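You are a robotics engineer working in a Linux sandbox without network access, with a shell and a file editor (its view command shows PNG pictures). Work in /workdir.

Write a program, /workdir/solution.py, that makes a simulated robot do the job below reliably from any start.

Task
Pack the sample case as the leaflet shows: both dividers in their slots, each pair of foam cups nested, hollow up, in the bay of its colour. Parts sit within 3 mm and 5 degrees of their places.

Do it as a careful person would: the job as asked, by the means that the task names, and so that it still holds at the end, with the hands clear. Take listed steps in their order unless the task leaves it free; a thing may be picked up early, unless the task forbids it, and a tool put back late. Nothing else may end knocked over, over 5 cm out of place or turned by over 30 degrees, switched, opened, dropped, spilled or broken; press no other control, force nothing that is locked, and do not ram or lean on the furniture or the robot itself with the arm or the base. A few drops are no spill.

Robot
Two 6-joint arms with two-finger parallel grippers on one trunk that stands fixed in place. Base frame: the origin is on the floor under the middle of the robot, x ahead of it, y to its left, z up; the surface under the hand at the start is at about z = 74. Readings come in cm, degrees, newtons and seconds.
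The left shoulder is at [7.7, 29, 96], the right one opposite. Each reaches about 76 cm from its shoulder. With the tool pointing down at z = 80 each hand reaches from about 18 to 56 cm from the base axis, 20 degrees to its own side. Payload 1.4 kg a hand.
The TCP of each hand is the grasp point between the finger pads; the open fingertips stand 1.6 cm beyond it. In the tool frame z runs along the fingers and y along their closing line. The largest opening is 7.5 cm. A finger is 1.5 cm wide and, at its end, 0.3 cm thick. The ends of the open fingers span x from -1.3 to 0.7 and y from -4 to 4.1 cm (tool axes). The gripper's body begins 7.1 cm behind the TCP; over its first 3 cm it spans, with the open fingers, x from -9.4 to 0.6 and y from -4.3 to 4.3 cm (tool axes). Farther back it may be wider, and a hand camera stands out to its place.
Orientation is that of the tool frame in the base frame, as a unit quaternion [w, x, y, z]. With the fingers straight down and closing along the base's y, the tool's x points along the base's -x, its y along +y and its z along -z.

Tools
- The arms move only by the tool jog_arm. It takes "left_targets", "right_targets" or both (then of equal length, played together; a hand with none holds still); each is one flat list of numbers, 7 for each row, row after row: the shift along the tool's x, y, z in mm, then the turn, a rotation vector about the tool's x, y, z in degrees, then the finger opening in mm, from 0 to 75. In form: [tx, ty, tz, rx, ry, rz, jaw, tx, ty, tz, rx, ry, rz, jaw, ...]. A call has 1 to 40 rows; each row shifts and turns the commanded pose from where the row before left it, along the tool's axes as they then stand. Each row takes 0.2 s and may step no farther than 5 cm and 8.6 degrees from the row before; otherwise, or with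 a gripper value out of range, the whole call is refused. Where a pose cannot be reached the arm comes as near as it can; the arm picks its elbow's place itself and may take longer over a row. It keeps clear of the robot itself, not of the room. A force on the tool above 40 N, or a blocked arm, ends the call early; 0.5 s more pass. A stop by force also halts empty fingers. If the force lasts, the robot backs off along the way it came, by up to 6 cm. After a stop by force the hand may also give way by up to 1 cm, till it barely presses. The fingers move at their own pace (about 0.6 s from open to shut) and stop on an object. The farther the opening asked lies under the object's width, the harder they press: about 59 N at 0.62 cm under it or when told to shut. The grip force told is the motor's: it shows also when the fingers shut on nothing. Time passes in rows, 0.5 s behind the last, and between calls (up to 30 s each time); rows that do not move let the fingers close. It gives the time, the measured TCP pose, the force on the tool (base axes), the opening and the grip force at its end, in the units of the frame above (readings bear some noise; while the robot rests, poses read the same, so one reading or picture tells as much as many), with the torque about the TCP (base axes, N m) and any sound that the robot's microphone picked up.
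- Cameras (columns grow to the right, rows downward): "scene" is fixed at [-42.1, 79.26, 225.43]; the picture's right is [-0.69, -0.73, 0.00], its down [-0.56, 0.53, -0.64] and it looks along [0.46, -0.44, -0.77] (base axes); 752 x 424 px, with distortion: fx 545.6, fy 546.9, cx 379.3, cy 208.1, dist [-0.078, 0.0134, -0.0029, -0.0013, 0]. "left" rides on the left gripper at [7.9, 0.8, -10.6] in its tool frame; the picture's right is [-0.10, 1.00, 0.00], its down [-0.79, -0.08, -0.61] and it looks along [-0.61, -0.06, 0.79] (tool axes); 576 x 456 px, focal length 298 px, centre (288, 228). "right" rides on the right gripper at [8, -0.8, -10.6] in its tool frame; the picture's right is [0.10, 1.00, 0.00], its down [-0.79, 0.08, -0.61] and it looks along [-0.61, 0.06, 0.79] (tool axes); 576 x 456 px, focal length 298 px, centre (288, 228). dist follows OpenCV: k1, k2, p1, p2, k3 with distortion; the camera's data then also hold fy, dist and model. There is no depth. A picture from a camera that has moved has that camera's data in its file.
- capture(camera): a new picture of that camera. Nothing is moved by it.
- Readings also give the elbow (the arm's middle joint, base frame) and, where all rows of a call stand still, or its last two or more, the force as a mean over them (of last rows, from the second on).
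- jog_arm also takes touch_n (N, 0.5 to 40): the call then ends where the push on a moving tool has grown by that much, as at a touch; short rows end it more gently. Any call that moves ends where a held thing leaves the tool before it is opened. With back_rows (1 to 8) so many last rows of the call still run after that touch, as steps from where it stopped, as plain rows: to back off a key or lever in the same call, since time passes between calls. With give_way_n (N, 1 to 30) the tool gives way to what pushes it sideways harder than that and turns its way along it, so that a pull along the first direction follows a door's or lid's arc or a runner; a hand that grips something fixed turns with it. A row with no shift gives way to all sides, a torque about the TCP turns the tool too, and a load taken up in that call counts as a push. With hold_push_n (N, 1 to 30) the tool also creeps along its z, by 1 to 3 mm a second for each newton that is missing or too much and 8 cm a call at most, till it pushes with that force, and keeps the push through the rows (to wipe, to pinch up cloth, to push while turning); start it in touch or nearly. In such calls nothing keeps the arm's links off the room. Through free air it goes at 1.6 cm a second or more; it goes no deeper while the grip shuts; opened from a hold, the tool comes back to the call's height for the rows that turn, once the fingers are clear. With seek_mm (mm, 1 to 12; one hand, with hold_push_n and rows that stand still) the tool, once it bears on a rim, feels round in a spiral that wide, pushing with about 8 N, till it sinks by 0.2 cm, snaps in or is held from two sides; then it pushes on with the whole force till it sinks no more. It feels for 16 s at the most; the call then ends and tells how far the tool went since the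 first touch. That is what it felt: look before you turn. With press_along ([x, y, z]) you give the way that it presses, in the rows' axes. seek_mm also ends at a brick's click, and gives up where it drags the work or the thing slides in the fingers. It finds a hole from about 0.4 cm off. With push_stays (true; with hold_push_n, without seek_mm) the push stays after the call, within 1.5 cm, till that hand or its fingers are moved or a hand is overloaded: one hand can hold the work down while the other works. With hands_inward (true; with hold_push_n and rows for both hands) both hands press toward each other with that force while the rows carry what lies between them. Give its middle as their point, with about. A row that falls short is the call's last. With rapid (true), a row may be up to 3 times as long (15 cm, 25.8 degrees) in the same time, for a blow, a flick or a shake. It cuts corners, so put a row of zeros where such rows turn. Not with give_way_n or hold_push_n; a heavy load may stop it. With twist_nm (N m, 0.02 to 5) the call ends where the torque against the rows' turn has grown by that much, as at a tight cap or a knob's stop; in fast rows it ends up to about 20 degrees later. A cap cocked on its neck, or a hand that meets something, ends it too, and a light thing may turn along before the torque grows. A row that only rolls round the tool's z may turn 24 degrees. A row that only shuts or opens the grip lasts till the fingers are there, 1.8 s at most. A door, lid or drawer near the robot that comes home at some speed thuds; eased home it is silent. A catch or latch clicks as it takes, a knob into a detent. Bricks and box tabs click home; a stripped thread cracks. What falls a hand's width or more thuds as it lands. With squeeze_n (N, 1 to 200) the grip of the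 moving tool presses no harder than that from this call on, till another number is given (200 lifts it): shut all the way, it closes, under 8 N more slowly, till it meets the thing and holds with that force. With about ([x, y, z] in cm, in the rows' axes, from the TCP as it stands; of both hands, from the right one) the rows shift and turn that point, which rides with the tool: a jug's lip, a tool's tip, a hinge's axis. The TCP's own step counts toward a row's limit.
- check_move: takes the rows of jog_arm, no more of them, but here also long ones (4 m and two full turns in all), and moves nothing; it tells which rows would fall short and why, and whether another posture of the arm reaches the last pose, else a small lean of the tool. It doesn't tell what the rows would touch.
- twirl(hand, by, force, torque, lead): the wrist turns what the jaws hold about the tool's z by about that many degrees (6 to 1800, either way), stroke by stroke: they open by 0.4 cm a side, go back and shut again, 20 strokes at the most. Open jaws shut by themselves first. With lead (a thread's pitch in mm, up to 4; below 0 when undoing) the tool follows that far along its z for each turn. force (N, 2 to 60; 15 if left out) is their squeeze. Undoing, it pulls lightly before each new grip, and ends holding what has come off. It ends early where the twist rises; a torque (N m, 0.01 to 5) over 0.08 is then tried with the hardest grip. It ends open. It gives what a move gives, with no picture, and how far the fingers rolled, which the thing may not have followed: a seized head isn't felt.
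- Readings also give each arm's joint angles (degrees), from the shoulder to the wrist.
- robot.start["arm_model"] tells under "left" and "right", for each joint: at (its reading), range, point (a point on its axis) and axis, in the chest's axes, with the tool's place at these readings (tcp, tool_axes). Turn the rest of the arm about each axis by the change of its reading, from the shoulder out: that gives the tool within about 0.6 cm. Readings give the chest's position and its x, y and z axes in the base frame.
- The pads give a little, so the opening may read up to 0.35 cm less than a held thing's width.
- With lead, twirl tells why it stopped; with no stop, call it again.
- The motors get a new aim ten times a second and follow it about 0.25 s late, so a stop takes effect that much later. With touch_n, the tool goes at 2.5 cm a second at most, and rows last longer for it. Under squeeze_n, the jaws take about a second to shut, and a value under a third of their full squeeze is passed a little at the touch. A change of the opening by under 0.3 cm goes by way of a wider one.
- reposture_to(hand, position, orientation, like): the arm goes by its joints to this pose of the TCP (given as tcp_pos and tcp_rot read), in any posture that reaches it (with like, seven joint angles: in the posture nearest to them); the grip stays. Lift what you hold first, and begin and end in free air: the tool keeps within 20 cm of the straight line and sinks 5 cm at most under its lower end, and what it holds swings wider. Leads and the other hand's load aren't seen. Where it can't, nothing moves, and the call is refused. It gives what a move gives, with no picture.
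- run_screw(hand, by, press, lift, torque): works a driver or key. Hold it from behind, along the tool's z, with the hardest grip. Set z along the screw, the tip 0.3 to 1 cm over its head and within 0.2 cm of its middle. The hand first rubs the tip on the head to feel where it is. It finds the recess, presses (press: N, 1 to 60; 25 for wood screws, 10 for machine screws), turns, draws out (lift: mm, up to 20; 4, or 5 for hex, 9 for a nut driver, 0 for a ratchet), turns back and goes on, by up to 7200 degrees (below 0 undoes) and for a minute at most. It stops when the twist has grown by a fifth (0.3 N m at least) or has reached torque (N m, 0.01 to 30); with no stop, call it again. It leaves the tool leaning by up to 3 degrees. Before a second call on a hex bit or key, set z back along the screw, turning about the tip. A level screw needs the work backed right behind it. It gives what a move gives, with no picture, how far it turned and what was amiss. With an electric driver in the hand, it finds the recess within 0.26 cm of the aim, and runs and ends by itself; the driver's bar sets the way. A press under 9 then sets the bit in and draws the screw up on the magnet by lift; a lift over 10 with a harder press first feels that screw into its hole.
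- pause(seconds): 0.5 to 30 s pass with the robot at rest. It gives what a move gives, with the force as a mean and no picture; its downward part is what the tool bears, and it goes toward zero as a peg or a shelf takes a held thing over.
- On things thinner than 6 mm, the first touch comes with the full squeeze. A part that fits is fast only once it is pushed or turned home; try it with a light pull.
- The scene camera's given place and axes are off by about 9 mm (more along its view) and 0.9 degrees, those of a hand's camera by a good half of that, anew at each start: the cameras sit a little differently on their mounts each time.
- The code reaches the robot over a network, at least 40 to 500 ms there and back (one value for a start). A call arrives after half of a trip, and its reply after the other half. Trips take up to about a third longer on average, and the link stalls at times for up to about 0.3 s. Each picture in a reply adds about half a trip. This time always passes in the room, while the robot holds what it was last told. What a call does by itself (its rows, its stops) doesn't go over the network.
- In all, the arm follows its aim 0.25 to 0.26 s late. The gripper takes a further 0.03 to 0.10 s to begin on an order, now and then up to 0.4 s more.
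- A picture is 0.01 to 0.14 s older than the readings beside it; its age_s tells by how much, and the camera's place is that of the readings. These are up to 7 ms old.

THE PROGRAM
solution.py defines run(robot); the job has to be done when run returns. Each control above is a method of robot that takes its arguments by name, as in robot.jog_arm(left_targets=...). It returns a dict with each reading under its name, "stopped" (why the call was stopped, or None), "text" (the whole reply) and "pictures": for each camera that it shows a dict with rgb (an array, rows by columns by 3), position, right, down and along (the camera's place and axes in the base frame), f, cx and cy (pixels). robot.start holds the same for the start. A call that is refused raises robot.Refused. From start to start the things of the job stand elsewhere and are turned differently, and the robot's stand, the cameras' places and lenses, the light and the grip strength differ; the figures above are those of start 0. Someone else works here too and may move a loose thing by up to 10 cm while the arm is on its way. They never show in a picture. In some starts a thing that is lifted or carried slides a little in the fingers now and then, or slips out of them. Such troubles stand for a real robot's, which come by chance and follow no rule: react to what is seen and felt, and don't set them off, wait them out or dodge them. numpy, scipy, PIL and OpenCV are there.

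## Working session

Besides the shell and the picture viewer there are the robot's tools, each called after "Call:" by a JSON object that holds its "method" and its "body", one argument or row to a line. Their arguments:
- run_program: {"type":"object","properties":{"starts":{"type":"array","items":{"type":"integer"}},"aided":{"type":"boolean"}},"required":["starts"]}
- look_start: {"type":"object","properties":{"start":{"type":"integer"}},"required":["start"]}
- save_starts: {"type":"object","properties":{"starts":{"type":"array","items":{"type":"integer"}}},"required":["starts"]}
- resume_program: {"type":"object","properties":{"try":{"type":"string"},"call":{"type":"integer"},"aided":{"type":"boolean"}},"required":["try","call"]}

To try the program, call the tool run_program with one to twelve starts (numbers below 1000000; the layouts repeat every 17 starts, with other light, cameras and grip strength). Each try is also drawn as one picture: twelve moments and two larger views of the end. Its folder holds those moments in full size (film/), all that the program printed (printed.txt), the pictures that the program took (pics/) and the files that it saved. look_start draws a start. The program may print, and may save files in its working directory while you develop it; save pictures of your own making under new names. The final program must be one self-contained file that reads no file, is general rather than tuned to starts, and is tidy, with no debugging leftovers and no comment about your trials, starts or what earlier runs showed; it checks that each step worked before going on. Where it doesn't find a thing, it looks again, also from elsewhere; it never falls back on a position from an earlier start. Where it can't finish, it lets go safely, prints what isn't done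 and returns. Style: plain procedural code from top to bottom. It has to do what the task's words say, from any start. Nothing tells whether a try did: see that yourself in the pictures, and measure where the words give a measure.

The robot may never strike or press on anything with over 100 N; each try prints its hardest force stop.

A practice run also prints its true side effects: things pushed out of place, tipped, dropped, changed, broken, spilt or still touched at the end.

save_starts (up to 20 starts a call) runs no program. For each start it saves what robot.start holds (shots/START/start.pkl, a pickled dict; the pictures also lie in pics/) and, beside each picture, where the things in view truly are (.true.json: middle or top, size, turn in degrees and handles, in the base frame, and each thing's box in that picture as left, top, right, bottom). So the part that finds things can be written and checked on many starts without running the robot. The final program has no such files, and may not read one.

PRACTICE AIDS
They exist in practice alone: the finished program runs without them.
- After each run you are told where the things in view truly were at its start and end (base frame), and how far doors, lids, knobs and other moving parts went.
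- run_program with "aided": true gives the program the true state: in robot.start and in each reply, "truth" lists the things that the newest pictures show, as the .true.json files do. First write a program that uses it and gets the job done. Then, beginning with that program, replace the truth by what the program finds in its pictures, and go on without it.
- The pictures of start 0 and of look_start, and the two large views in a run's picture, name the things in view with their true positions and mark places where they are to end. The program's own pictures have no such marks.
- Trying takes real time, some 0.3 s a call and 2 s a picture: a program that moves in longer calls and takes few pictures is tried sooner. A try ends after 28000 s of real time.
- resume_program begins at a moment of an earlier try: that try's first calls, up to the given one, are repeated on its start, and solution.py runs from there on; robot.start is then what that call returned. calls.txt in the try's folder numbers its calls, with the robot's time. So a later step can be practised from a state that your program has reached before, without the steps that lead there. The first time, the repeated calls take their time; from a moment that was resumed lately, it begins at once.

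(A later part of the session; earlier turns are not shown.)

```bash
cd /workdir; grep -n "deliver\|TROUBLE\|^move\|refus\|agree" runs/028_start146/log.txt | tail -40; cat dev/dbg.py; cat dev/dropcup.py; cat dev/build.sh
```

```text
62:move blue divider right 0.0 1.5
70:   deliver [ 0. inf]
71:[view 25] right sight_work<set_down<deliver
74:[view 26] right sight_work<set_down<deliver
76:[view 27] left sight_work<set_down<deliver
106:move yellow divider right 0.0 1.5
114:   deliver [ 0. inf]
115:[view 40] right sight_work<set_down<deliver
118:[view 41] right sight_work<set_down<deliver
120:[view 42] left sight_work<set_down<deliver
156:move black cup left 1.0 2.0
164:   deliver [0.57  inf]
165:[view 57] left sight_work<set_down<deliver
181:[view 61] left release<set_down<deliver
185:move pink cup right 0.92 2.0
188:TROUBLE the pink cup is not where it was
204:move pink cup left 2.29 2.0
212:   deliver [inf inf]
213:   deliver [1.71 2.29 1.2   inf  inf  inf 1.49 3.83  inf 2.64 1.78  inf  inf  inf  inf  inf  inf  inf  inf  inf  inf  inf  inf  inf]
217:TROUBLE there is no free way for the pink cup
226:   deliver [inf inf]
227:   deliver [1.71 2.29 1.2   inf  inf  inf 1.49 3.83  inf 2.64 1.68  inf  inf  inf  inf  inf  inf  inf  inf  inf  inf  inf  inf  inf]
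231:TROUBLE there is no free way for the pink cup
240:   deliver [inf inf]
241:   deliver [1.71 2.29 1.2   inf  inf  inf 1.49 3.83  inf 2.64 1.61  inf  inf  inf  inf  inf  inf  inf  inf  inf  inf  inf  inf  inf]
245:TROUBLE there is no free way for the pink cup
254:   deliver [inf inf]
255:   deliver [1.71 2.29 1.21  inf  inf  inf 1.49 3.83  inf 2.64 1.73  inf  inf  inf  inf  inf  inf  inf  inf  inf  inf  inf  inf  inf]
259:TROUBLE there is no free way for the pink cup
268:   deliver [inf inf]
269:   deliver [1.71 2.29 1.2   inf  inf  inf 1.49 3.83  inf 2.64 1.72  inf  inf  inf  inf  inf  inf  inf  inf  inf  inf  inf  inf  inf]
273:TROUBLE there is no free way for the pink cup
282:   deliver [inf inf]
283:   deliver [1.71 2.29 1.2   inf  inf  inf 1.49 3.83  inf 2.64 1.72  inf  inf  inf  inf  inf  inf  inf  inf  inf  inf  inf  inf  inf]
287:TROUBLE there is no free way for the pink cup


import pickle as _pk, time as _time
np.set_printoptions(precision=2, suppress=True, linewidth=200)
_LOG = open('log.txt', 'w')
_VIEWS = []
def log(*a):
    print(*[round(x, 2) if isinstance(x, float) else x for x in a], file=_LOG, flush=True)
def _snap(world):
    import copy
    w = dict(world, arms=[{k: v for k, v in a.items()} for a in world['arms']])
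    robots = [a['robot'] for a in world['arms']]
    for a in world['arms']: a['robot'] = None
    w = copy.deepcopy(world)
    for a, r in zip(world['arms'], robots): a['robot'] = r
    return w
_N = [0]
def look(world, arm):
    import inspect as _insp
    reply = arm['robot'].capture(camera=arm['hand'])
    picture = reply['pictures'][arm['hand']]
    who = '<'.join(f.function for f in _insp.stack()[1:4])
    _pk.dump(dict(world=_snap(world), hand=arm['hand'], picture=picture, who=who, truth=reply.get('truth')), open('view%03d.pkl' % _N[0], 'wb'))
    log('[view %d]' % _N[0], arm['hand'], who)
    world['truth'] = reply.get('truth')
    _N[0] += 1
    return make_view(world, arm, picture)
_JOGS = []
_jog = jog
def jog(arm, path=(), jaw=None, rest=0, **options):
    before = arm['read']
    out = _jog(arm, path, jaw, rest, **options)
    aim = path[-1] if len(path) else before
    _JOGS.append((_N[0], arm['hand'], len(path), rest, posture(arm, before), posture(arm, aim), posture(arm, arm['read']), before, aim, arm['read']))
    if len(_JOGS) % 50 == 0:
        _pk.dump(_JOGS, open('jogs.pkl', 'wb'))
    return out
def spy(arm):
    reply = arm['robot'].capture(camera=arm['hand'])
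    _pk.dump(reply.get('truth'), open('spy%03d.pkl' % _N[0], 'wb'))


# practice only: let some cups fall, somewhere on their way
_DROP = dict(thing=None, left=3)
_play = play
def play(arm, poses, **options):
    thing = arm['thing']
    if 'rng' not in _DROP:
        _DROP['rng'] = np.random.default_rng(int(arm['robot'].start['pictures']['scene']['rgb'].sum()))
    if thing is None or thing['kind'] != 'cup':
        return _play(arm, poses, **options)
    if _DROP['thing'] is not thing:
        _DROP.update(thing=thing, gone=0.0, at=_DROP['rng'].uniform(4, 32) if _DROP['left'] and _DROP['rng'].random() < 0.4 else 1e9)
    gone = _DROP['gone'] + np.cumsum(apart(poses[1:], poses[:-1])[0])
    if gone[-1] < _DROP['at']:
        _DROP['gone'] = gone[-1]
        return _play(arm, poses, **options)
    k = int(np.argmax(gone >= _DROP['at'])) + 1
    rows = rows_for(arm, np.concatenate([poses[:k + 1], poses[[k] * 7]]))
    rows[k - 1:k + 2, 6] = 7
    reply = arm['robot'].jog_arm(**{arm['hand'] + '_targets': rows[-40:].ravel().tolist()})
    arm.update(read=read_pose(reply, arm['hand']), width=reply[arm['hand'] + '_gripper_width'])
    log('DROPPED', thing['name'], _DROP['at'], place_of(thing)[:3, 3], heading(place_of(thing)))
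    _DROP.update(at=1e9, left=_DROP['left'] - 1)
    return 'dropped %d' % _DROP['left']
#!/bin/bash
# ./build.sh dbg.py : with logging;  ./build.sh : final
cd /workdir/dev
if [ $# -gt 0 ]; then cat p[0-9a-z]_*.py "$@" > ../solution.py
else cat p[0-9a-z]_*.py | grep -vE "^\s*(log\(|spy\(arm\)|if 'fall short' in reply\['text'\]: log)" > ../solution.py; fi
python3 -m py_compile ../solution.py
```

```bash
cd /workdir; cat dev/p2_move.py; tail -30 runs/028_start146/calls.txt | cut -c1-250
```

```text
# ---------------------------------------------------------------- moving

def rows_for(arm, poses):
    """The rows that lead from each pose to the next."""
    rows = offset(inverse(poses[:-1]) @ poses[1:], np.eye(4)) * [10, 10, 10, 1, 1, 1]
    return np.c_[rows, np.full(len(rows), arm['jaw'])]


def play(arm, poses, **options):
    """Play the steps from each pose to the next as rows. Tells why the robot stopped them, if it did."""
    hand, rows = arm['hand'], rows_for(arm, poses)
    for k in range(0, len(rows), 40):
        reply = arm['robot'].jog_arm(**{hand + '_targets': rows[k:k + 40].ravel().tolist()}, **options)
        arm.update(read=read_pose(reply, hand), width=reply[hand + '_gripper_width'])
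        if reply['stopped']:
            return reply['stopped']
    return None


def jog(arm, path=(), jaw=None, rest=0, **options):
    """Go through poses (as they are to be read), counted from the present reading. Tells why it stopped, if so.
    An arm that is held back on its way ceases to push."""
    if jaw is not None:
        arm['jaw'] = float(jaw)
    poses = np.array([arm['read'], *path])
    if len(path) and joint_room(arm, poses[1:]).min() < min(0.0, joint_room(arm, poses[0]) - 0.5):
        raise Trouble('a pose is out of reach')
    stopped = play(arm, np.concatenate([poses, poses[[-1] * rest]]), **options)
    distance, angle = apart(poses[-1], arm['read'])
    if not stopped and (distance > 1.4 or angle > 3):
        play(arm, np.array([poses[-1], *straight(poses[-1], arm['read'])]))
        return 'it is held back'
    return stopped


def firmly(stopped):
    if stopped:
        raise Trouble(f'an arm did not get where it was sent ({stopped})')


def robot_agrees(arm, path):
    """Whether the robot would follow the poses all the way; it shuns its own body."""
    poses = np.array([arm['read'], *path[::-(1 + len(path) // 41)][::-1]])
    try:
        reply = arm['robot'].check_move(**{arm['hand'] + '_targets': rows_for(arm, poses).ravel().tolist()})
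    except arm['robot'].Refused:
        return False
    if 'fall short' in reply['text']: log('   CHECK', reply['text'][:150], posture(arm, poses[-1]))
    return 'fall short' not in reply['text']


def straight(A, B, step=1.5):
    """Poses along the straight way from A to B, B included."""
    distance, angle = apart(A, B)
    count = int(np.ceil(max(distance / step, angle / min(3 * step, 6), 1)))
    return nudged(A, np.arange(1, count + 1)[:, None] / count * offset(B, A))


def sweep(arm, postures, step=3.0):
    """Poses that lead evenly through the given joint angles, gently at both ends."""
    fine = np.vstack([np.linspace(a, b, 20) for a, b in zip(postures, postures[1:])])
    poses = skeleton(arm, fine)[0]
    distance, angle = apart(poses[1:], poses[:-1])
    gone = np.r_[0, np.cumsum(np.maximum(distance / step, angle / (2.2 * step)) + 1e-6)]
    speed = np.ones(int(np.ceil(gone[-1])) + 1)
    speed[[0, -1]] = 0.5
    marks = np.cumsum(speed) / speed.sum() * gone[-1]
    return skeleton(arm, stack(*[np.interp(marks, gone, joint) for joint in fine.T]))[0]


def slide(arm, T, step=1.5, **options):
    """Move the true tool straight to T."""
    return jog(arm, reading_for(arm, straight(true_tool(arm), T, step)), **options)


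def settle(arm, T, within=0.06, lever=8.0, tries=8):
    """Work against the joints' friction until the true tool rests at T; errors of angle count at the given lever.
    Small steps come out unevenly, so each further try is content with a little less."""
    for k in range(tries):
        miss = offset(reading_for(arm, T), arm['read'])
        if max(length(miss[:3]), np.radians(length(miss[3:])) * lever) < within + 0.012 * k:
            return
        jog(arm, straight(arm['read'], nudged(arm['read'], max(0.9 - 0.1 * k, 0.6) * miss), 1.0), rest=1)


def set_jaw(arm, opening, **options):
    jog(arm, jaw=opening, rest=3, **options)
286 474.6 s check_move
287 475.8 s jog_arm
288 476.1 s check_move
289 479.9 s jog_arm
290 480.0 s capture
291 495.6 s check_move
292 499.4 s jog_arm
293 499.6 s check_move
294 499.7 s check_move
295 499.8 s check_move
296 500.8 s jog_arm
297 501.9 s jog_arm
298 502.1 s check_move
299 503.3 s jog_arm
300 503.5 s check_move
301 507.3 s jog_arm
302 507.4 s capture
303 521.9 s check_move
304 525.7 s jog_arm
305 525.9 s check_move
306 526.0 s check_move
307 526.1 s check_move
308 526.3 s check_move
309 528.7 s jog_arm
310 532.0 s jog_arm
311 533.4 s jog_arm
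312 533.5 s capture
313 535.0 s jog_arm
314 536.1 s jog_arm
315 536.9 s jog_arm
```

```bash
cd /workdir; sed -n 180,232p runs/028_start146/log.txt | cut -c1-260; cat dev/lib.py; grep -h "CHECK" runs/02[5-8]*/log.txt | cut -c1-260 | awk '{print}' | sort | uniq -c | sort -rn | head -40
```

```text
   release [-0.02  0.01 -0.04 -0.12 -0.35  0.16] lift 0.18 gap 0.24 az [-0.76  0.66]
[view 61] left release<set_down<deliver
   case [ 0.02  0.    0.02  0.08 -0.06  0.04] 191 0.81 0.71 6
   measured black cup [(np.int64(119), np.float64(0.89))]
INSPECT black cup 0 True [0.04] [-0.04  0.03 -0.03 -0.08  0.21  0.05]
move pink cup right 0.92 2.0
[view 62] right sight_resting<grasp<pick_up
   resting pink [-0.02 -0.21 -0.13 -1.   -0.36 -2.42] 8 0.05 False
TROUBLE the pink cup is not where it was
[view 63] right look_at<find_case<review
   case [ 0.1   0.09  0.06  0.26 -0.24  0.23] 559 0.99 0.97 1
INSPECT yellow divider 0 True [-0.05 -0.05] [0. 0. 0. 0. 0. 0.]
   measured black cup [(np.int64(132), np.float64(0.87))]
INSPECT black cup 0 True [0.04] [ 0.04  0.01 -0.09  0.41 -1.92  0.26]
   fallen [46.98 -3.88  0.13] [0.18, 0.18, 0.18, 0.17, 0.16, 0.16] [(79, 0.52, 0.265, 23), (78, 0.58, 0.247, 13), (72, 0.47, 0.262, 22), (98, 0.63, 0.263, 13), (43, 0.35, 0.216, 24), (131, 0.86, 0.265, 2)]
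   fallen [ 46.95 -15.46   0.03] [0.15, 0.12, 0.11, 0.11, 0.11, 0.1] [(49, 0.33, 0.048, 39), (53, 0.32, 0.052, 18), (50, 0.37, 0.006, 31), (53, 0.37, 0.011, 36), (44, 0.28, 0.028, 16), (39, 0.3, 0.076, 54)]
   fallen [35.4  -3.85  0.07] [0.07, 0.07, 0.07, 0.07, 0.06, 0.06] [(25, 0.25, 0.01, 54), (14, 0.19, 0.141, 57), (16, 0.18, 0.005, 33), (21, 0.2, 0.093, 42), (12, 0.13, 0.005, 29), (21, 0.2, 0.011, 37)]
   fallen [ 35.37 -15.43  -0.03] [0.08, 0.08, 0.08, 0.08, 0.08, 0.08] [(49, 0.36, 0.003, 55), (42, 0.33, 0.0, 35), (21, 0.21, 0.003, 22), (37, 0.27, 0.0, 46), (28, 0.24, 0.0, 35), (20, 0.22, 0.0, 64)]
   noticed beige 0.27 [ 49.46 -31.52  -0.06] 0.02
   noticed black 0.5 [ 35.82 -30.68   0.02] 0.01
[view 64] right look_at<survey<next_step
   noticed pink 5 [ 43.83 -43.13  -0.05] 0.01
   noticed black 0.28 [ 35.8  -30.83  -0.13] 0.02
   noticed white 0.34 [ 29.46 -52.92  -0.19] 27.07
move pink cup left 2.29 2.0
[view 65] left sight_resting<grasp<pick_up
   resting pink [-0.14 -0.41  0.09 -0.14  0.38 -0.46] 145 0.95 True
[view 66] left sight_resting<grasp<pick_up
   resting pink [0.02 0.03 0.03 0.07 0.   0.05] 140 0.93 True
   at grip [-0.04 -0.01  0.07 -0.07 -0.12  0.22] 0.23
[view 67] left pick_up<take<next_step
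   held pink [ 0.04  0.01 -0.01 -0.92 -0.85  5.08] 116 0.97 True 1 width 0.23
   deliver [inf inf]
   deliver [1.71 2.29 1.2   inf  inf  inf 1.49 3.83  inf 2.64 1.78  inf  inf  inf  inf  inf  inf  inf  inf  inf  inf  inf  inf  inf]
   CHECK left hand would fall short: row 8, 9 (row 8: the arm would meet the robot's body; short by 0.7 cm and 6.0 degrees; no clear posture reaches the last p [ 36.17 -10.25 134.25  52.11 -29.3    8.35]
   CHECK left hand would fall short: row 8, 9 (row 8: the arm would meet the robot's body; short by 0.6 cm and 6.0 degrees; no clear posture reaches the last p [ 36.17 -10.25 134.25  52.11 -29.3    8.35]
   CHECK left hand would fall short: row 7, 8, 9 (row 7: the arm would meet the robot's body; short by 0.4 cm and 4.0 degrees; no clear posture reaches the las [ 36.17 -10.25 134.25  52.11 -29.3    8.35]
TROUBLE there is no free way for the pink cup
[view 68] right look_at<find_case<review
   case [ 0.04 -0.01 -0.08 -0.05  0.09 -0.06] 609 0.99 0.97 1
INSPECT yellow divider 0 True [-0.05 -0.05] [0. 0. 0. 0. 0. 0.]
   measured black cup [(np.int64(126), np.float64(0.84))]
INSPECT black cup 0 True [0.05] [ 0.05  0.01 -0.07  0.42 -2.23  0.22]
   noticed pink 0.17 [ 43.84 -43.16  -0.23] 0.0
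   noticed beige 0.05 [ 49.49 -31.55  -0.15] 0.01
   noticed black 0.31 [ 35.83 -30.65   0.  ] 0.01
   deliver [inf inf]
   deliver [1.71 2.29 1.2   inf  inf  inf 1.49 3.83  inf 2.64 1.68  inf  inf  inf  inf  inf  inf  inf  inf  inf  inf  inf  inf  inf]
   CHECK left hand would fall short: row 6, 7 (row 6: the arm would meet the robot's body; short by 1.9 cm and 4.0 degrees; no clear posture reaches the last p [ 36.17 -10.25 134.25  52.11 -29.3    8.35]
   CHECK left hand would fall short: row 6, 7 (row 6: the arm would meet the robot's body; short by 1.6 cm and 4.0 degrees; no clear posture reaches the last p [ 36.17 -10.25 134.25  52.11 -29.3    8.35]
   CHECK left hand would fall short: row 6, 7 (row 6: the arm would meet the robot's body; short by 2.3 cm and 5.0 degrees; no clear posture reaches the last p [ 36.17 -10.25 134.25  52.11 -29.3    8.35]
TROUBLE there is no free way for the pink cup
[view 69] right look_at<find_case<review
import glob, pickle, types, json, time, sys
for _f in sorted(glob.glob('/workdir/dev/p[0-9a-z]_*.py')): exec(compile(open(_f).read(), _f, 'exec'))
from mont import mont
np.set_printoptions(precision=2, suppress=True, linewidth=170)
def fake(s): return types.SimpleNamespace(start=pickle.load(open(f'/workdir/shots/{s}/start.pkl','rb')))
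def truth(s): return json.load(open(f'/workdir/shots/{s}/pics/000_scene.true.json'))['things']
def draw(view, pts, zoom=1, colour=(0,255,0), im=None):
    if im is None: im=cv2.resize((255*(np.clip(view['image'],0,255)[...,::-1]/255)**.8).astype(np.uint8),None,fx=zoom,fy=zoom,interpolation=cv2.INTER_CUBIC)
    if len(pts):
        for p in (project(view,pts[:,:3])+.5)*zoom-.5:
            if np.abs(p).max()<5000: cv2.circle(im,tuple((p*16).astype(int)),10,colour,-1,cv2.LINE_AA,4)
    return im
def log(*a): print(*[round(x, 2) if isinstance(x, float) else x for x in a])
def saved(run, n):
    d=pickle.load(open(f'/workdir/runs/{run}/view{n:03d}.pkl','rb')); W=d['world']; a=[x for x in W['arms'] if x['hand']==d['hand']][0]
    return W,a,make_view(W,a,d['picture']),d
class Fake:
    Refused=RuntimeError
    def __init__(s,n):
        s.start=fake(n).start; s.T={h:read_pose(s.start,h) for h in HANDS}; s.w={h:7.5 for h in HANDS}; s.rows=0
    def jog_arm(s,left_targets=None,right_targets=None,**o):
        h='left' if left_targets else 'right'
        for r in np.reshape(left_targets or right_targets,(-1,7)):
            assert length(r[:3])<50 and length(r[3:6])<8.6,r
            s.T[h]=s.T[h]@nudged(np.eye(4),r[:6]/[10,10,10,1,1,1]); s.w[h]=r[6]/10; s.rows+=1
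        q=Rotation.from_matrix(s.T[h][:3,:3]).as_quat()
        return {'stopped':None,h+'_tcp_pos':s.T[h][:3,3]+BOARD_HEIGHT*UP,h+'_tcp_rot':q[[3,0,1,2]],h+'_gripper_width':s.w[h]}
def true_world(s):
    r=Fake(s); W=make_world(r); tr=truth(s); c=[t for t in tr if t['name']=='sample case'][0]['centre']
    W.update(home=shift(c[0],c[1]),doubt=0); W['case']['pose']=W['home']
    for name,t in zip(DIVIDERS,tr[:2]): W['things'].append(dict(kind='divider',name=name,carrier=None,pose=shift(*t['centre'][:2],2.2)@turn(z=90)))
    for b,t in zip((0,0,1,1,2,2,3,3),[t for t in tr if t['name']=='foam cup']):
        side=np.sign(t['centre'][1]-c[1])
        W['things'].append(dict(kind='cup',name='cup%d'%b,bay=b,carrier=None,pose=shift(*t['centre'][:2],t['centre'][2]-74.8)@turn(x=-side*t['tilt'])@turn(z=t['yaw'])@shift(z=-1.8)))
    return W
      3    CHECK left hand would fall short: row 6, 7 (row 6: the arm would meet the robot's body; short by 2.3 cm and 5.0 degrees; no clear posture reaches the last p [ 36.17 -10.25 134.25  52.11 -29.3    8.35]
      3    CHECK left hand would fall short: row 6, 7 (row 6: the arm would meet the robot's body; short by 1.6 cm and 4.0 degrees; no clear posture reaches the last p [ 36.17 -10.25 134.25  52.11 -29.3    8.35]
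      2    CHECK left hand would fall short: row 6, 7 (row 6: the arm would meet the robot's body; short by 2.2 cm and 5.0 degrees; no clear posture reaches the last p [ 36.17 -10.25 134.25  52.11 -29.3    8.35]
      2    CHECK left hand would fall short: row 6, 7 (row 6: the arm would meet the robot's body; short by 1.9 cm and 4.0 degrees; no clear posture reaches the last p [ 36.17 -10.25 134.25  52.11 -29.3    8.35]
      2    CHECK left hand would fall short: row 6, 7 (row 6: the arm would meet the robot's body; short by 1.7 cm and 4.0 degrees; no clear posture reaches the last p [ 36.17 -10.25 134.25  52.11 -29.3    8.35]
      2    CHECK left hand would fall short: row 6, 7 (row 6: the arm would meet the robot's body; short by 1.5 cm and 3.0 degrees; no clear posture reaches the last p [ 36.17 -10.25 134.25  52.11 -29.3    8.35]
      1    CHECK left hand would fall short: row 8, 9 (row 8: the arm would meet the robot's body; short by 0.7 cm and 6.0 degrees; no clear posture reaches the last p [ 36.17 -10.25 134.25  52.11 -29.3    8.35]
      1    CHECK left hand would fall short: row 8, 9 (row 8: the arm would meet the robot's body; short by 0.6 cm and 6.0 degrees; no clear posture reaches the last p [ 36.17 -10.25 134.25  52.11 -29.3    8.35]
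      1    CHECK left hand would fall short: row 7, 8, 9 (row 7: the arm would meet the robot's body; short by 0.4 cm and 4.0 degrees; no clear posture reaches the las [ 36.17 -10.25 134.25  52.11 -29.3    8.35]
      1    CHECK left hand would fall short: row 6, 7 (row 6: the arm would meet the robot's body; short by 1.8 cm and 4.0 degrees; no clear posture reaches the last p [ 36.17 -10.25 134.25  52.11 -29.3    8.35]
```

```bash
cd /workdir; cat dev/p1_math.py
```

```text
"""Pack the sample case: two crossed dividers, then a nested pair of foam cups in each bay.

Lengths are in cm and angles in degrees. Poses are 4 x 4 matrices in the robot's base frame, with z counted from the
board. Most pose functions take whole arrays of poses.
"""
import itertools

import cv2
import numpy as np
from scipy.optimize import least_squares
from scipy.spatial.transform import Rotation

HANDS = ('left', 'right')
UP = np.array([0.0, 0.0, 1.0])
BOARD_HEIGHT = 74.8


class Trouble(Exception):
    """A step could not be done as planned."""


# ---------------------------------------------------------------- poses

def length(v):
    return np.linalg.norm(v, axis=-1)


def unit(v):
    return np.asarray(v, float) / (length(v)[..., None] + 1e-12)


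def wrap(angle, half=180.0):
    return (angle + half) % (2 * half) - half


def stack(*columns):
    return np.stack(np.broadcast_arrays(*columns), axis=-1).astype(float)


def grid(*values):
    """Every combination of the values, as one array for each."""
    return [a.ravel() for a in np.meshgrid(*values, indexing='ij')]


def turn(x=0.0, y=0.0, z=0.0):
    """Pose that turns by the rotation vector (x, y, z)."""
    v = np.radians(stack(x, y, z))
    return pose(Rotation.from_rotvec(v.reshape(-1, 3)).as_matrix().reshape(v.shape + (3,)))


def shift(x=0.0, y=0.0, z=0.0):
    return pose(np.eye(3), stack(x, y, z))


def pose(R, p=(0, 0, 0)):
    R, p = np.asarray(R, float), np.asarray(p, float)
    T = np.zeros(np.broadcast_shapes(R.shape[:-2], p.shape[:-1]) + (4, 4))
    T[..., :3, :3], T[..., :3, 3], T[..., 3, 3] = R, p, 1
    return T


def inverse(T):
    return np.linalg.inv(T)


def apply(T, points):
    origin = T[:3, 3] if T.ndim == 2 else T[..., None, :3, 3]
    return np.asarray(points, float) @ T[..., :3, :3].swapaxes(-1, -2) + origin


def nudged(T, step):
    """T shifted by step[:3] and turned about its own origin by step[3:], in the outer frame's axes."""
    step = np.asarray(step, float)
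    R = turn(*np.moveaxis(step[..., 3:], -1, 0))[..., :3, :3]
    return pose(R @ T[..., :3, :3], T[..., :3, 3] + step[..., :3])


def offset(T, origin):
    """The step for which nudged(origin, step) is T."""
    R = T[..., :3, :3] @ origin[..., :3, :3].swapaxes(-1, -2)
    angles = np.degrees(Rotation.from_matrix(R.reshape(-1, 3, 3)).as_rotvec()).reshape(R.shape[:-1])
    return np.concatenate([T[..., :3, 3] - origin[..., :3, 3], angles], axis=-1)


def apart(A, B):
    """Distance and angle between two poses."""
    step = offset(A, B)
    return length(step[..., :3]), length(step[..., 3:])


def square(R):
    u, _, vt = np.linalg.svd(np.asarray(R, float))
    return u @ vt


def heading(T):
    return np.degrees(np.arctan2(T[..., 1, 0] - T[..., 0, 1], T[..., 0, 0] + T[..., 1, 1]))


def tilt_of(T):
    return np.degrees(np.arccos(np.clip(T[..., 2, 2], -1, 1)))


def levelled(T, z=0.0):
    return shift(T[0, 3], T[1, 3], z) @ turn(z=heading(T))


def tool_at(x, y, z, yaw=0.0, pitch=0.0):
    """Fingers down, with the camera looking toward the heading yaw; pitch swings the fingers that way."""
    return shift(x, y, z) @ turn(z=yaw) @ turn(y=180 - np.asarray(pitch))


# ---------------------------------------------------------------- the arms

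# What an arm's readings miss: joint zeros (6), place and tilt of its base (5), sag of the wrist (2) and the camera's
# seat (6), with the spreads to expect before anything is seen.
FLAW_USUAL = np.array([0, 0.6, 0, 0, 0, 0, 0, 0, 0.1, 0, -0.7, 0.4, 0.75, 0, 0, 0, 0, 0, 0])
FLAW_SPREAD = np.array([1.5, 1, 1, 3.5, 2.5, 2.5, 1.5, 1.5, 1.5, 0.7, 0.7, 0.2, 0.2, 0.5, 0.5, 0.5, 0.6, 0.6, 0.6])


def read_pose(reply, hand):
    w, x, y, z = reply[hand + '_tcp_rot']
    return pose(Rotation.from_quat([x, y, z, w]).as_matrix(), reply[hand + '_tcp_pos'] - BOARD_HEIGHT * UP)


def camera_pose(picture):
    axes = square(np.array([picture['right'], picture['down'], picture['along']]).T)
    return pose(axes, picture['position'] - BOARD_HEIGHT * UP)


def make_arm(robot, hand):
    """Link lengths and joint limits from the arm model, and the arm's state."""
    start = robot.start
    model = start['arm_model'][hand]
    joints = [0, 1, 3, 4, 5, 6]
    chest = start['chest position'] - BOARD_HEIGHT * UP
    point = np.array(model['point'], float)[joints] + chest
    axis = np.array(model['axis'], float)[joints]
    tool = pose(square(np.array(model['tool_axes']).T), model['tcp'] + chest)
    wrist = point[4] + axis[4] * ((point[5] - point[4]) @ axis[4])
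    side = unit(axis[1])
    arm = dict(robot=robot, hand=hand, side=1 if hand == 'left' else -1,
               base=np.r_[point[0, :2], point[1, 2]], reach=(point[1] - point[0]) @ np.cross(side, UP),
               links=length([point[2] - point[1], point[3] - point[2], wrist - point[3]]),
               wrist=apply(inverse(tool), wrist), flaws=FLAW_USUAL.copy(), read=read_pose(start, hand),
               jaw=75.0, width=start[hand + '_gripper_width'], thing=None, tips=None)
    sign = np.sign([axis[0, 2], 1, 1, 1, axis[4] @ np.cross(wrist - point[3], side), -axis[5] @ tool[:3, 2]])
    zero = np.array(model['at'])[joints] - sign * posture(arm, tool)
    arm['limits'] = np.sort((np.array(model['range'])[joints] - zero[:, None]) * sign[:, None], axis=1)
    arm['limits'][1:3, 0] = np.maximum(arm['limits'][1:3, 0], [-42, 15])
    arm['seat'] = inverse(arm['read']) @ camera_pose(start['pictures'][hand])
    return arm


def posture(arm, T):
    """Joint angles (base, shoulder, elbow, wrist pitch, wrist yaw, roll) for a tool pose as it is read."""
    R = T[..., :3, :3]
    wrist = T[..., :3, 3] + R @ arm['wrist'] - arm['base']
    upper, fore, last = arm['links']
    swing = np.arctan2(wrist[..., 1], wrist[..., 0])
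    local = np.cos(swing)[..., None] * R[..., 0, :] + np.sin(swing)[..., None] * R[..., 1, :]
    across = np.cos(swing)[..., None] * R[..., 1, :] - np.sin(swing)[..., None] * R[..., 0, :]
    pitch = np.arctan2(local[..., 2], R[..., 2, 2]) % (2 * np.pi)
    back = np.cos(pitch)[..., None] * local - np.sin(pitch)[..., None] * R[..., 2, :]
    r = length(wrist[..., :2]) - arm['reach'] - last * np.sin(pitch)
    h = wrist[..., 2] - last * np.cos(pitch)
    elbow = np.arccos(np.clip((r * r + h * h - upper ** 2 - fore ** 2) / (2 * upper * fore), -1, 1))
    shoulder = np.arctan2(r, h) - np.arctan2(fore * np.sin(elbow), upper + fore * np.cos(elbow))
    return wrap(np.degrees(stack(swing, shoulder, elbow, pitch - shoulder - elbow,
                                 np.arcsin(np.clip(across[..., 2], -1, 1)), np.arctan2(back[..., 1], back[..., 0]))))


def skeleton(arm, q):
    """At joint angles q: the tool pose, the places of elbow, forearm's end and wrist, and the two wrist axes."""
    q = np.radians(q)
    out = stack(np.cos(q[..., 0]), np.sin(q[..., 0]), 0)
    side = stack(-out[..., 1], out[..., 0], 0)
    angles = np.cumsum(q[..., 1:4], axis=-1)[..., None]
    links = np.sin(angles) * out[..., None, :] + np.cos(angles) * UP
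    places = (arm['base'] + arm['reach'] * out)[..., None, :] + np.cumsum(links * arm['links'][:, None], axis=-2)
    last, yaw, roll = links[..., 2, :], q[..., 4:5], q[..., 5:6]
    back = np.cross(side, last)
    y = np.cos(yaw) * side - np.sin(yaw) * last
    R = np.stack([np.cos(roll) * back - np.sin(roll) * y, np.sin(roll) * back + np.cos(roll) * y,
                  np.cos(yaw) * last + np.sin(yaw) * side], axis=-1)
    return pose(R, places[..., 2, :] - R @ arm['wrist']), places, np.stack([side, -back], axis=-2)


def joint_room(arm, read):
    """Degrees left to the nearest joint limit; below zero where the pose cannot be reached."""
    q = posture(arm, read)
    return np.minimum(q - arm['limits'][:, 0], arm['limits'][:, 1] - q).min(-1)


def mounting(arm):
    return nudged(pose(np.eye(3), arm['base']), np.r_[arm['flaws'][6:11], 0]) @ pose(np.eye(3), -arm['base'])


def true_tool(arm, read=None):
    """Where the tool really is when it is read at the given pose (by default: now)."""
    read = arm['read'] if read is None else read
    q = posture(arm, read)
    _, places, axes = skeleton(arm, q)
    lever = apply(read, [[-3.5, 0, -11]]) - places[..., 1:, :]
    q[..., 3:5] += 0.1 * arm['flaws'][11:13] * np.cross(lever, axes)[..., 2]
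    return mounting(arm) @ skeleton(arm, q + arm['flaws'][:6])[0]


def camera_seat(arm):
    """The camera's true pose in the tool frame."""
    return nudged(np.eye(4), arm['flaws'][13:]) @ arm['seat']


def reading_for(arm, T):
    """The pose that is read when the tool really is at T."""
    wanted = posture(arm, inverse(mounting(arm)) @ T)
    q = wanted - arm['flaws'][:6]
    q = q + wanted - posture(arm, inverse(mounting(arm)) @ true_tool(arm, skeleton(arm, q)[0]))
    return np.where((wanted[..., 2] > 10)[..., None, None], skeleton(arm, q)[0], shift(z=500))
```

```bash
cd /workdir; grep -n "DROPPED\|TROUBLE" runs/028_start153/log.txt; awk '/DROPPED black/{f=1} f' runs/028_start153/log.txt | cut -c1-220 | head -70; cat dev/v.py; ls runs/028_start153 | head -20
```

```text
293:DROPPED black 20.98 [ 42.6  -11.37   7.13] 92.71
294:TROUBLE an arm did not get where it was sent (dropped 2)
422:TROUBLE the fingers did not shut on the black cup as they should
524:DROPPED black 17.73 [50.7   4.58  7.1 ] 89.54
525:TROUBLE an arm did not get where it was sent (dropped 1)
718:TROUBLE a black cup is not to be seen
825:TROUBLE a black cup is not to be seen
931:TROUBLE a black cup is not to be seen
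1037:TROUBLE a black cup is not to be seen
1144:TROUBLE a black cup is not to be seen
1249:TROUBLE a black cup is not to be seen
DROPPED black 20.98 [ 42.6  -11.37   7.13] 92.71
TROUBLE an arm did not get where it was sent (dropped 2)
[view 93] right look_at<find_case<review
   case [-0.05  0.13 -0.02  0.07 -0.    0.26] 352 0.89 0.81 1
INSPECT yellow divider 0 True [-0.05 -0.05] [0. 0. 0. 0. 0. 0.]
   measured black cup [(np.int64(134), np.float64(0.85))]
INSPECT black cup 0 True [0.04] [-0.02 -0.03 -0.02 -0.8  -0.58 -0.31]
   measured pink cup [(np.int64(132), np.float64(0.88))]
INSPECT pink cup 0 True [0.12] [ 0.06  0.07 -0.07 -0.4   0.14  0.3 ]
   measured beige cup [(np.int64(107), np.float64(1.0))]
INSPECT beige cup 0 True [0.07] [ 0.01 -0.07 -0.02 -0.1   0.01 -1.02]
   measured white cup [(np.int64(84), np.float64(0.68)), (np.int64(118), np.float64(0.82))]
INSPECT unseen white cup
[view 94] right look_at<inspect_closely<review
   case [-0.03  0.18  0.01 -0.16  0.    0.02] 281 0.94 0.87 1
   measured white cup [(np.int64(69), np.float64(0.53))]
INSPECT unseen white cup
[view 95] right look_at<inspect_closely<review
   case [-0.08 -0.13  0.07 -0.   -0.19 -0.06] 257 0.87 0.84 1
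   measured white cup [(np.int64(65), np.float64(0.5))]
INSPECT unseen white cup
[view 96] right look_at<inspect_closely<review
   case [ 0.19 -0.26 -0.06  0.05  0.3  -0.24] 259 0.88 0.84 1
   measured white cup [(np.int64(77), np.float64(0.57))]
INSPECT unseen white cup
   fallen [52.22  0.5  -0.04] [0.19, 0.18, 0.18, 0.17, 0.17, 0.16] [(126, 0.83, 0.265, 2), (108, 0.7, 0.265, 3), (76, 0.48, 0.247, 27), (76, 0.48, 0.247, 26), (98, 0.61, 0.261, 13), (62, 0.42, 0.254, 20)]
   fallen [ 52.05 -11.08  -0.05] [0.2, 0.19, 0.18, 0.17, 0.17, 0.16] [(133, 0.88, 0.265, 0), (133, 0.88, 0.265, 0), (83, 0.56, 0.265, 15), (45, 0.34, 0.117, 17), (77, 0.48, 0.229, 31), (59, 0.42, 0.26, 22)]
   fallen [40.65  0.67 -0.03] [0.18, 0.17, 0.17, 0.16, 0.16, 0.16] [(107, 1.0, 0.265, 0), (107, 1.0, 0.265, 0), (107, 1.0, 0.265, 0), (82, 0.77, 0.265, 16), (107, 1.0, 0.265, 0), (107, 1.0, 0.265, 0)]
   fallen [ 40.47 -10.91  -0.04] [0.2, 0.18, 0.17, 0.17, 0.17, 0.17] [(118, 0.82, 0.265, 35), (118, 0.82, 0.265, 35), (118, 0.82, 0.265, 35), (61, 0.48, 0.243, 14), (82, 0.64, 0.245, 17), (112, 0.78, 0.265, 37)]
   noticed beige 0.24 [ 49.14 -25.08  -0.13] 0.01
   noticed black 5 [ 40.33 -13.93   2.27] 35.93
[view 97] right look_at<inspect_closely<next_step
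   case [-0.07  0.22  0.04  0.05 -0.01  0.13] 346 0.86 0.76 1
   measured black cup [(np.int64(97), np.float64(0.71))]
INSPECT black cup 1 False [18.9  18.08 16.42] [-11.89 -14.75   1.39 -36.3    3.06   2.37]
[view 98] right look_at<survey<next_step
   fallen [52.14  0.73  0.01] [0.11, 0.11, 0.1, 0.1, 0.1, 0.1] [(25, 0.3, 0.088, 57), (27, 0.43, 0.025, 51), (16, 0.46, 0.0, 55), (21, 0.3, 0.133, 39), (22, 0.51, 0.049, 35), (27, 0.47, 0.147, 27)]
   fallen [40.56  0.88  0.02] [0.28, 0.28, 0.27, 0.27, 0.26, 0.24] [(134, 1.0, 0.265, 34), (134, 1.0, 0.265, 35), (134, 1.0, 0.265, 34), (134, 1.0, 0.265, 34), (74, 0.5, 0.247, 12), (134, 1.0, 0.265, 35)]
   fallen [ 40.42 -10.7    0.  ] [0.24, 0.22, 0.21, 0.21, 0.21, 0.2] [(136, 0.89, 0.265, 35), (71, 0.53, 0.255, 11), (73, 0.54, 0.255, 13), (95, 0.67, 0.265, 25), (67, 0.5, 0.255, 13), (95, 0.68, 0.265, 26)]
[view 99] right look_at<survey<next_step
   fallen [52.14  0.73  0.01] [0.15, 0.15, 0.14, 0.14, 0.14, 0.14] [(48, 0.42, 0.247, 5), (38, 0.32, 0.212, 25), (44, 0.39, 0.247, 5), (49, 0.43, 0.247, 4), (116, 0.99, 0.265, 1), (42, 0.37, 0.247, 7)]
   fallen [ 51.99 -10.85  -0.01] [0.17, 0.15, 0.15, 0.15, 0.15, 0.14] [(41, 0.33, 0.147, 59), (86, 0.87, 0.258, 8), (86, 0.87, 0.256, 9), (34, 0.32, 0.206, 22), (98, 0.98, 0.265, 2), (97, 0.97, 0.265, 2)]
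   fallen [40.56  0.88  0.02] [0.23, 0.22, 0.21, 0.21, 0.2, 0.2] [(124, 1.0, 0.265, 1), (124, 1.0, 0.265, 1), (124, 1.0, 0.265, 2), (124, 1.0, 0.265, 2), (124, 1.0, 0.265, 0), (124, 1.0, 0.265, 1)]
   fallen [ 40.42 -10.7    0.  ] [0.21, 0.2, 0.2, 0.2, 0.2, 0.19] [(135, 0.96, 0.265, 35), (80, 0.62, 0.265, 6), (90, 0.62, 0.265, 11), (135, 0.96, 0.265, 35), (136, 0.96, 0.265, 36), (138, 0.96, 0.265, 36)]
   noticed beige 0.64 [ 49.09 -25.05   0.09] 0.01
[view 100] right look_at<survey<next_step
   fallen [40.56  0.88  0.02] [0.13, 0.12, 0.12, 0.12, 0.12, 0.12] [(34, 0.74, 0.075, 37), (35, 0.8, 0.075, 41), (27, 0.63, 0.12, 22), (34, 0.74, 0.12, 36), (62, 1.0, 0.186, 3), (32, 0.73, 0.115, 37)]
[view 101] right look_at<survey<next_step
   fallen [52.14  0.73  0.01] [0.12, 0.12, 0.12, 0.12, 0.12, 0.12] [(30, 0.41, 0.0, 48), (39, 0.64, 0.218, 57), (38, 0.59, 0.182, 11), (52, 0.71, 0.225, 33), (61, 0.77, 0.245, 23), (49, 0.74, 0.22, 41)]
   fallen [ 51.99 -10.85  -0.01] [0.24, 0.23, 0.23, 0.23, 0.23, 0.23] [(101, 0.67, 0.258, 3), (135, 0.87, 0.265, 0), (50, 0.45, 0.22, 15), (134, 0.86, 0.265, 0), (135, 0.87, 0.265, 0), (45, 0.37, 0.257, 47)]
   fallen [40.56  0.88  0.02] [0.22, 0.21, 0.21, 0.19, 0.18, 0.18] [(104, 0.75, 0.257, 2), (106, 0.75, 0.257, 3), (99, 0.76, 0.261, 13), (90, 0.66, 0.218, 68), (58, 0.49, 0.206, 8), (97, 0.75, 0.257, 14)]
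   fallen [ 40.42 -10.7    0.  ] [0.21, 0.21, 0.2, 0.2, 0.2, 0.2] [(82, 0.59, 0.158, 8), (83, 0.61, 0.168, 7), (54, 0.62, 0.165, 47), (117, 0.92, 0.225, 38), (77, 0.51, 0.183, 14), (74, 0.48, 0.13, 9)]
   noticed beige 0.38 [ 49.04 -25.03  -0.27] 0.01
   noticed white 4.85 [ 36.87 -38.49  -0.01] 0.01
[view 102] right look_at<survey<next_step
   fallen [52.14  0.73  0.01] [0.15, 0.14, 0.14, 0.14, 0.14, 0.14] [(80, 0.73, 0.262, 60), (76, 0.76, 0.257, 20), (65, 0.47, 0.244, 7), (85, 0.79, 0.248, 10), (76, 0.55, 0.24, 9), (68, 0.49, 0.24, 9)]
   fallen [ 51.99 -10.85  -0.01] [0.28, 0.27, 0.27, 0.27, 0.26, 0.26] [(145, 1.0, 0.265, 0), (145, 1.0, 0.265, 0), (102, 0.72, 0.265, 43), (145, 1.0, 0.265, 0), (104, 0.74, 0.265, 43), (107, 0.75, 0.265, 44)]
   noticed beige 0.22 [ 49.12 -25.12  -0.07] 0.0
   noticed white 0.13 [ 36.91 -38.59   0.04] 0.01
[view 103] left look_at<survey<next_step
   fallen [52.14  0.73  0.01] [0.17, 0.17, 0.16, 0.16, 0.16, 0.16] [(59, 0.52, 0.247, 31), (105, 0.77, 0.265, 2), (118, 0.85, 0.265, 0), (107, 0.78, 0.265, 2), (107, 0.78, 0.265, 2), (37, 0.31, 0.239, 59)]
   fallen [40.56  0.88  0.02] [0.24, 0.24, 0.23, 0.23, 0.23, 0.23] [(142, 0.94, 0.265, 0), (94, 0.62, 0.265, 53), (97, 0.65, 0.265, 52), (98, 0.65, 0.265, 52), (141, 0.94, 0.265, 0), (103, 0.67, 0.265, 55)]
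   fallen [ 40.42 -10.7    0.  ] [0.19, 0.18, 0.18, 0.18, 0.18, 0.18] [(90, 0.83, 0.262, 47), (85, 0.77, 0.265, 30), (89, 0.82, 0.262, 38), (93, 0.86, 0.262, 41), (95, 0.88, 0.262, 43), (92, 0.84, 0.262, 38)]
[view 104] left look_at<survey<next_step
   fallen [52.14  0.73  0.01] [0.19, 0.18, 0.18, 0.18, 0.18, 0.18] [(131, 0.91, 0.265, 2), (82, 0.68, 0.247, 9), (131, 0.91, 0.265, 2), (91, 0.71, 0.265, 40), (91, 0.69, 0.265, 44), (103, 0.77, 0.265, 12)]
   fallen [ 51.99 -10.85  -0.01] [0.18, 0.17, 0.16, 0.16, 0.16, 0.16] [(94, 0.76, 0.263, 13), (74, 0.62, 0.228, 63), (93, 0.76, 0.263, 13), (97, 0.78, 0.263, 13), (51, 0.4, 0.188, 11), (47, 0.42, 0.15, 25)]
   noticed beige 0.12 [ 49.09 -25.09  -0.17] 0.01
[view 105] right look_at<survey<next_step
   noticed white 0.2 [ 36.87 -38.53  -0.13] 0.0
[view 106] right look_at<survey<next_step
# v.py run n1 n2 ... : montage with the world's model drawn
from lib import *
run=sys.argv[1]; ims=[]; labs=[]; zoom=float(__import__('os').environ.get('Z',1))
for n in map(int,sys.argv[2:]):
    W,a,v,d=saved(run,n); im=draw(v,[],zoom)
    if not __import__('os').environ.get('RAW'):
        b,c=solids(W)
        draw(v,visible(v,moved_edges(W['case']['pose'],np.vstack([FLOOR_EDGES,OUTER_RIM,INNER_RIM])),b,c),zoom,im=im)
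        for t in W['things']:
            if t['pose'] is None: continue
            e=np.vstack(cup_edges(place_of(t),v)) if t['kind']=='cup' else divider_edges(place_of(t),v)
            draw(v,visible(v,e,*solids(W,[t])),zoom,(0,0,255),im)
    ims.append(im); labs.append('%d %s %s'%(n,a['hand'],d['who'][:40]))
mont(ims,'../tmp/m.png',int(__import__('os').environ.get('C',3)),1,labs)
calls.txt
film
film.png
jogs.pkl
log.txt
pics
printed.txt
solution.py
spy036.pkl
spy053.pkl
spy061.pkl
spy071.pkl
spy080.pkl
spy089.pkl
spy134.pkl
spy141.pkl
view000.pkl
view001.pkl
view002.pkl
view003.pkl
```

```bash
cd /workdir; sed -n 520,600p runs/028_start153/log.txt | cut -c1-200 | grep -v "fallen"; cd dev; RAW=1 python3 v.py 028_start153 145 146 147 148 149 150
```

```text
   at grip [-0.04 -0.05 -0.06  0.16  0.21  0.22] 0.17
[view 144] left pick_up<take<next_step
   held black [-0.09  0.09  0.    2.44 -0.2   0.38] 112 0.97 True 1 width 0.2
   deliver [ 0. inf]
DROPPED black 17.73 [50.7   4.58  7.1 ] 89.54
TROUBLE an arm did not get where it was sent (dropped 1)
[view 145] right look_at<find_case<review
   case [ 0.01  0.09  0.09  0.19 -0.21  0.13] 363 0.93 0.81 1
INSPECT yellow divider 0 True [-0.05 -0.05] [0. 0. 0. 0. 0. 0.]
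   measured black cup [(np.int64(128), np.float64(0.81))]
INSPECT black cup 0 True [0.03] [ 0.   -0.03 -0.05 -0.9  -0.77 -0.36]
   measured pink cup [(np.int64(134), np.float64(0.88))]
INSPECT pink cup 0 True [0.11] [ 0.06  0.08 -0.06 -0.27  0.1   0.2 ]
   measured beige cup [(np.int64(108), np.float64(1.0))]
INSPECT beige cup 0 True [0.07] [ 0.01 -0.08 -0.02 -0.09  0.02 -1.  ]
   measured white cup [(np.int64(125), np.float64(1.0))]
INSPECT white cup 0 True [0.21] [ 0.18  0.07  0.02 -0.47  0.23 -0.04]
   noticed beige 0.31 [ 49.15 -25.15  -0.18] 0.01
[view 146] left look_at<survey<next_step
   noticed beige 0.05 [ 49.16 -25.14  -0.19] 0.01
   noticed white 0.08 [ 36.92 -38.62  -0.14] 0.01
[view 147] right look_at<survey<next_step
   noticed beige 0.73 [ 49.09 -24.96   0.06] 0.01
[view 148] left look_at<survey<next_step
   noticed beige 0.35 [ 49.05 -25.15  -0.21] 0.01
[view 149] left look_at<survey<next_step
[view 150] right look_at<survey<next_step
[view 151] left look_at<survey<next_step
[view 152] right look_at<survey<next_step
   noticed beige 0.2 [ 49.08 -24.96  -0.1 ] 0.0
   noticed white 0.23 [ 36.94 -38.48   0.03] 0.01
[view 153] left look_at<survey<next_step
[view 154] right look_at<survey<next_step
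   noticed pink 0.26 [ 52.21 -46.99  -0.24] 0.01
   noticed white 0.25 [ 36.85 -38.33  -0.09] 0.01
   noticed beige 0.18 [ 48.96 -24.83  -0.04] 0.0
[view 155] right look_at<survey<next_step
   noticed pink 0.36 [ 52.18 -47.25  -0.  ] 0.01
   noticed white 0.28 [ 36.88 -38.58  -0.06] 0.01
[view 156] right look_at<survey<next_step
   noticed white 0.13 [ 36.86 -38.54  -0.16] 0.0
[view 157] left look_at<survey<next_step
[view 158] right look_at<survey<next_step
   noticed beige 0.51 [ 49.22 -25.17  -0.21] 0.01
[view 159] left look_at<survey<next_step
[view 160] left look_at<survey<next_step
[view 161] right look_at<survey<next_step
```

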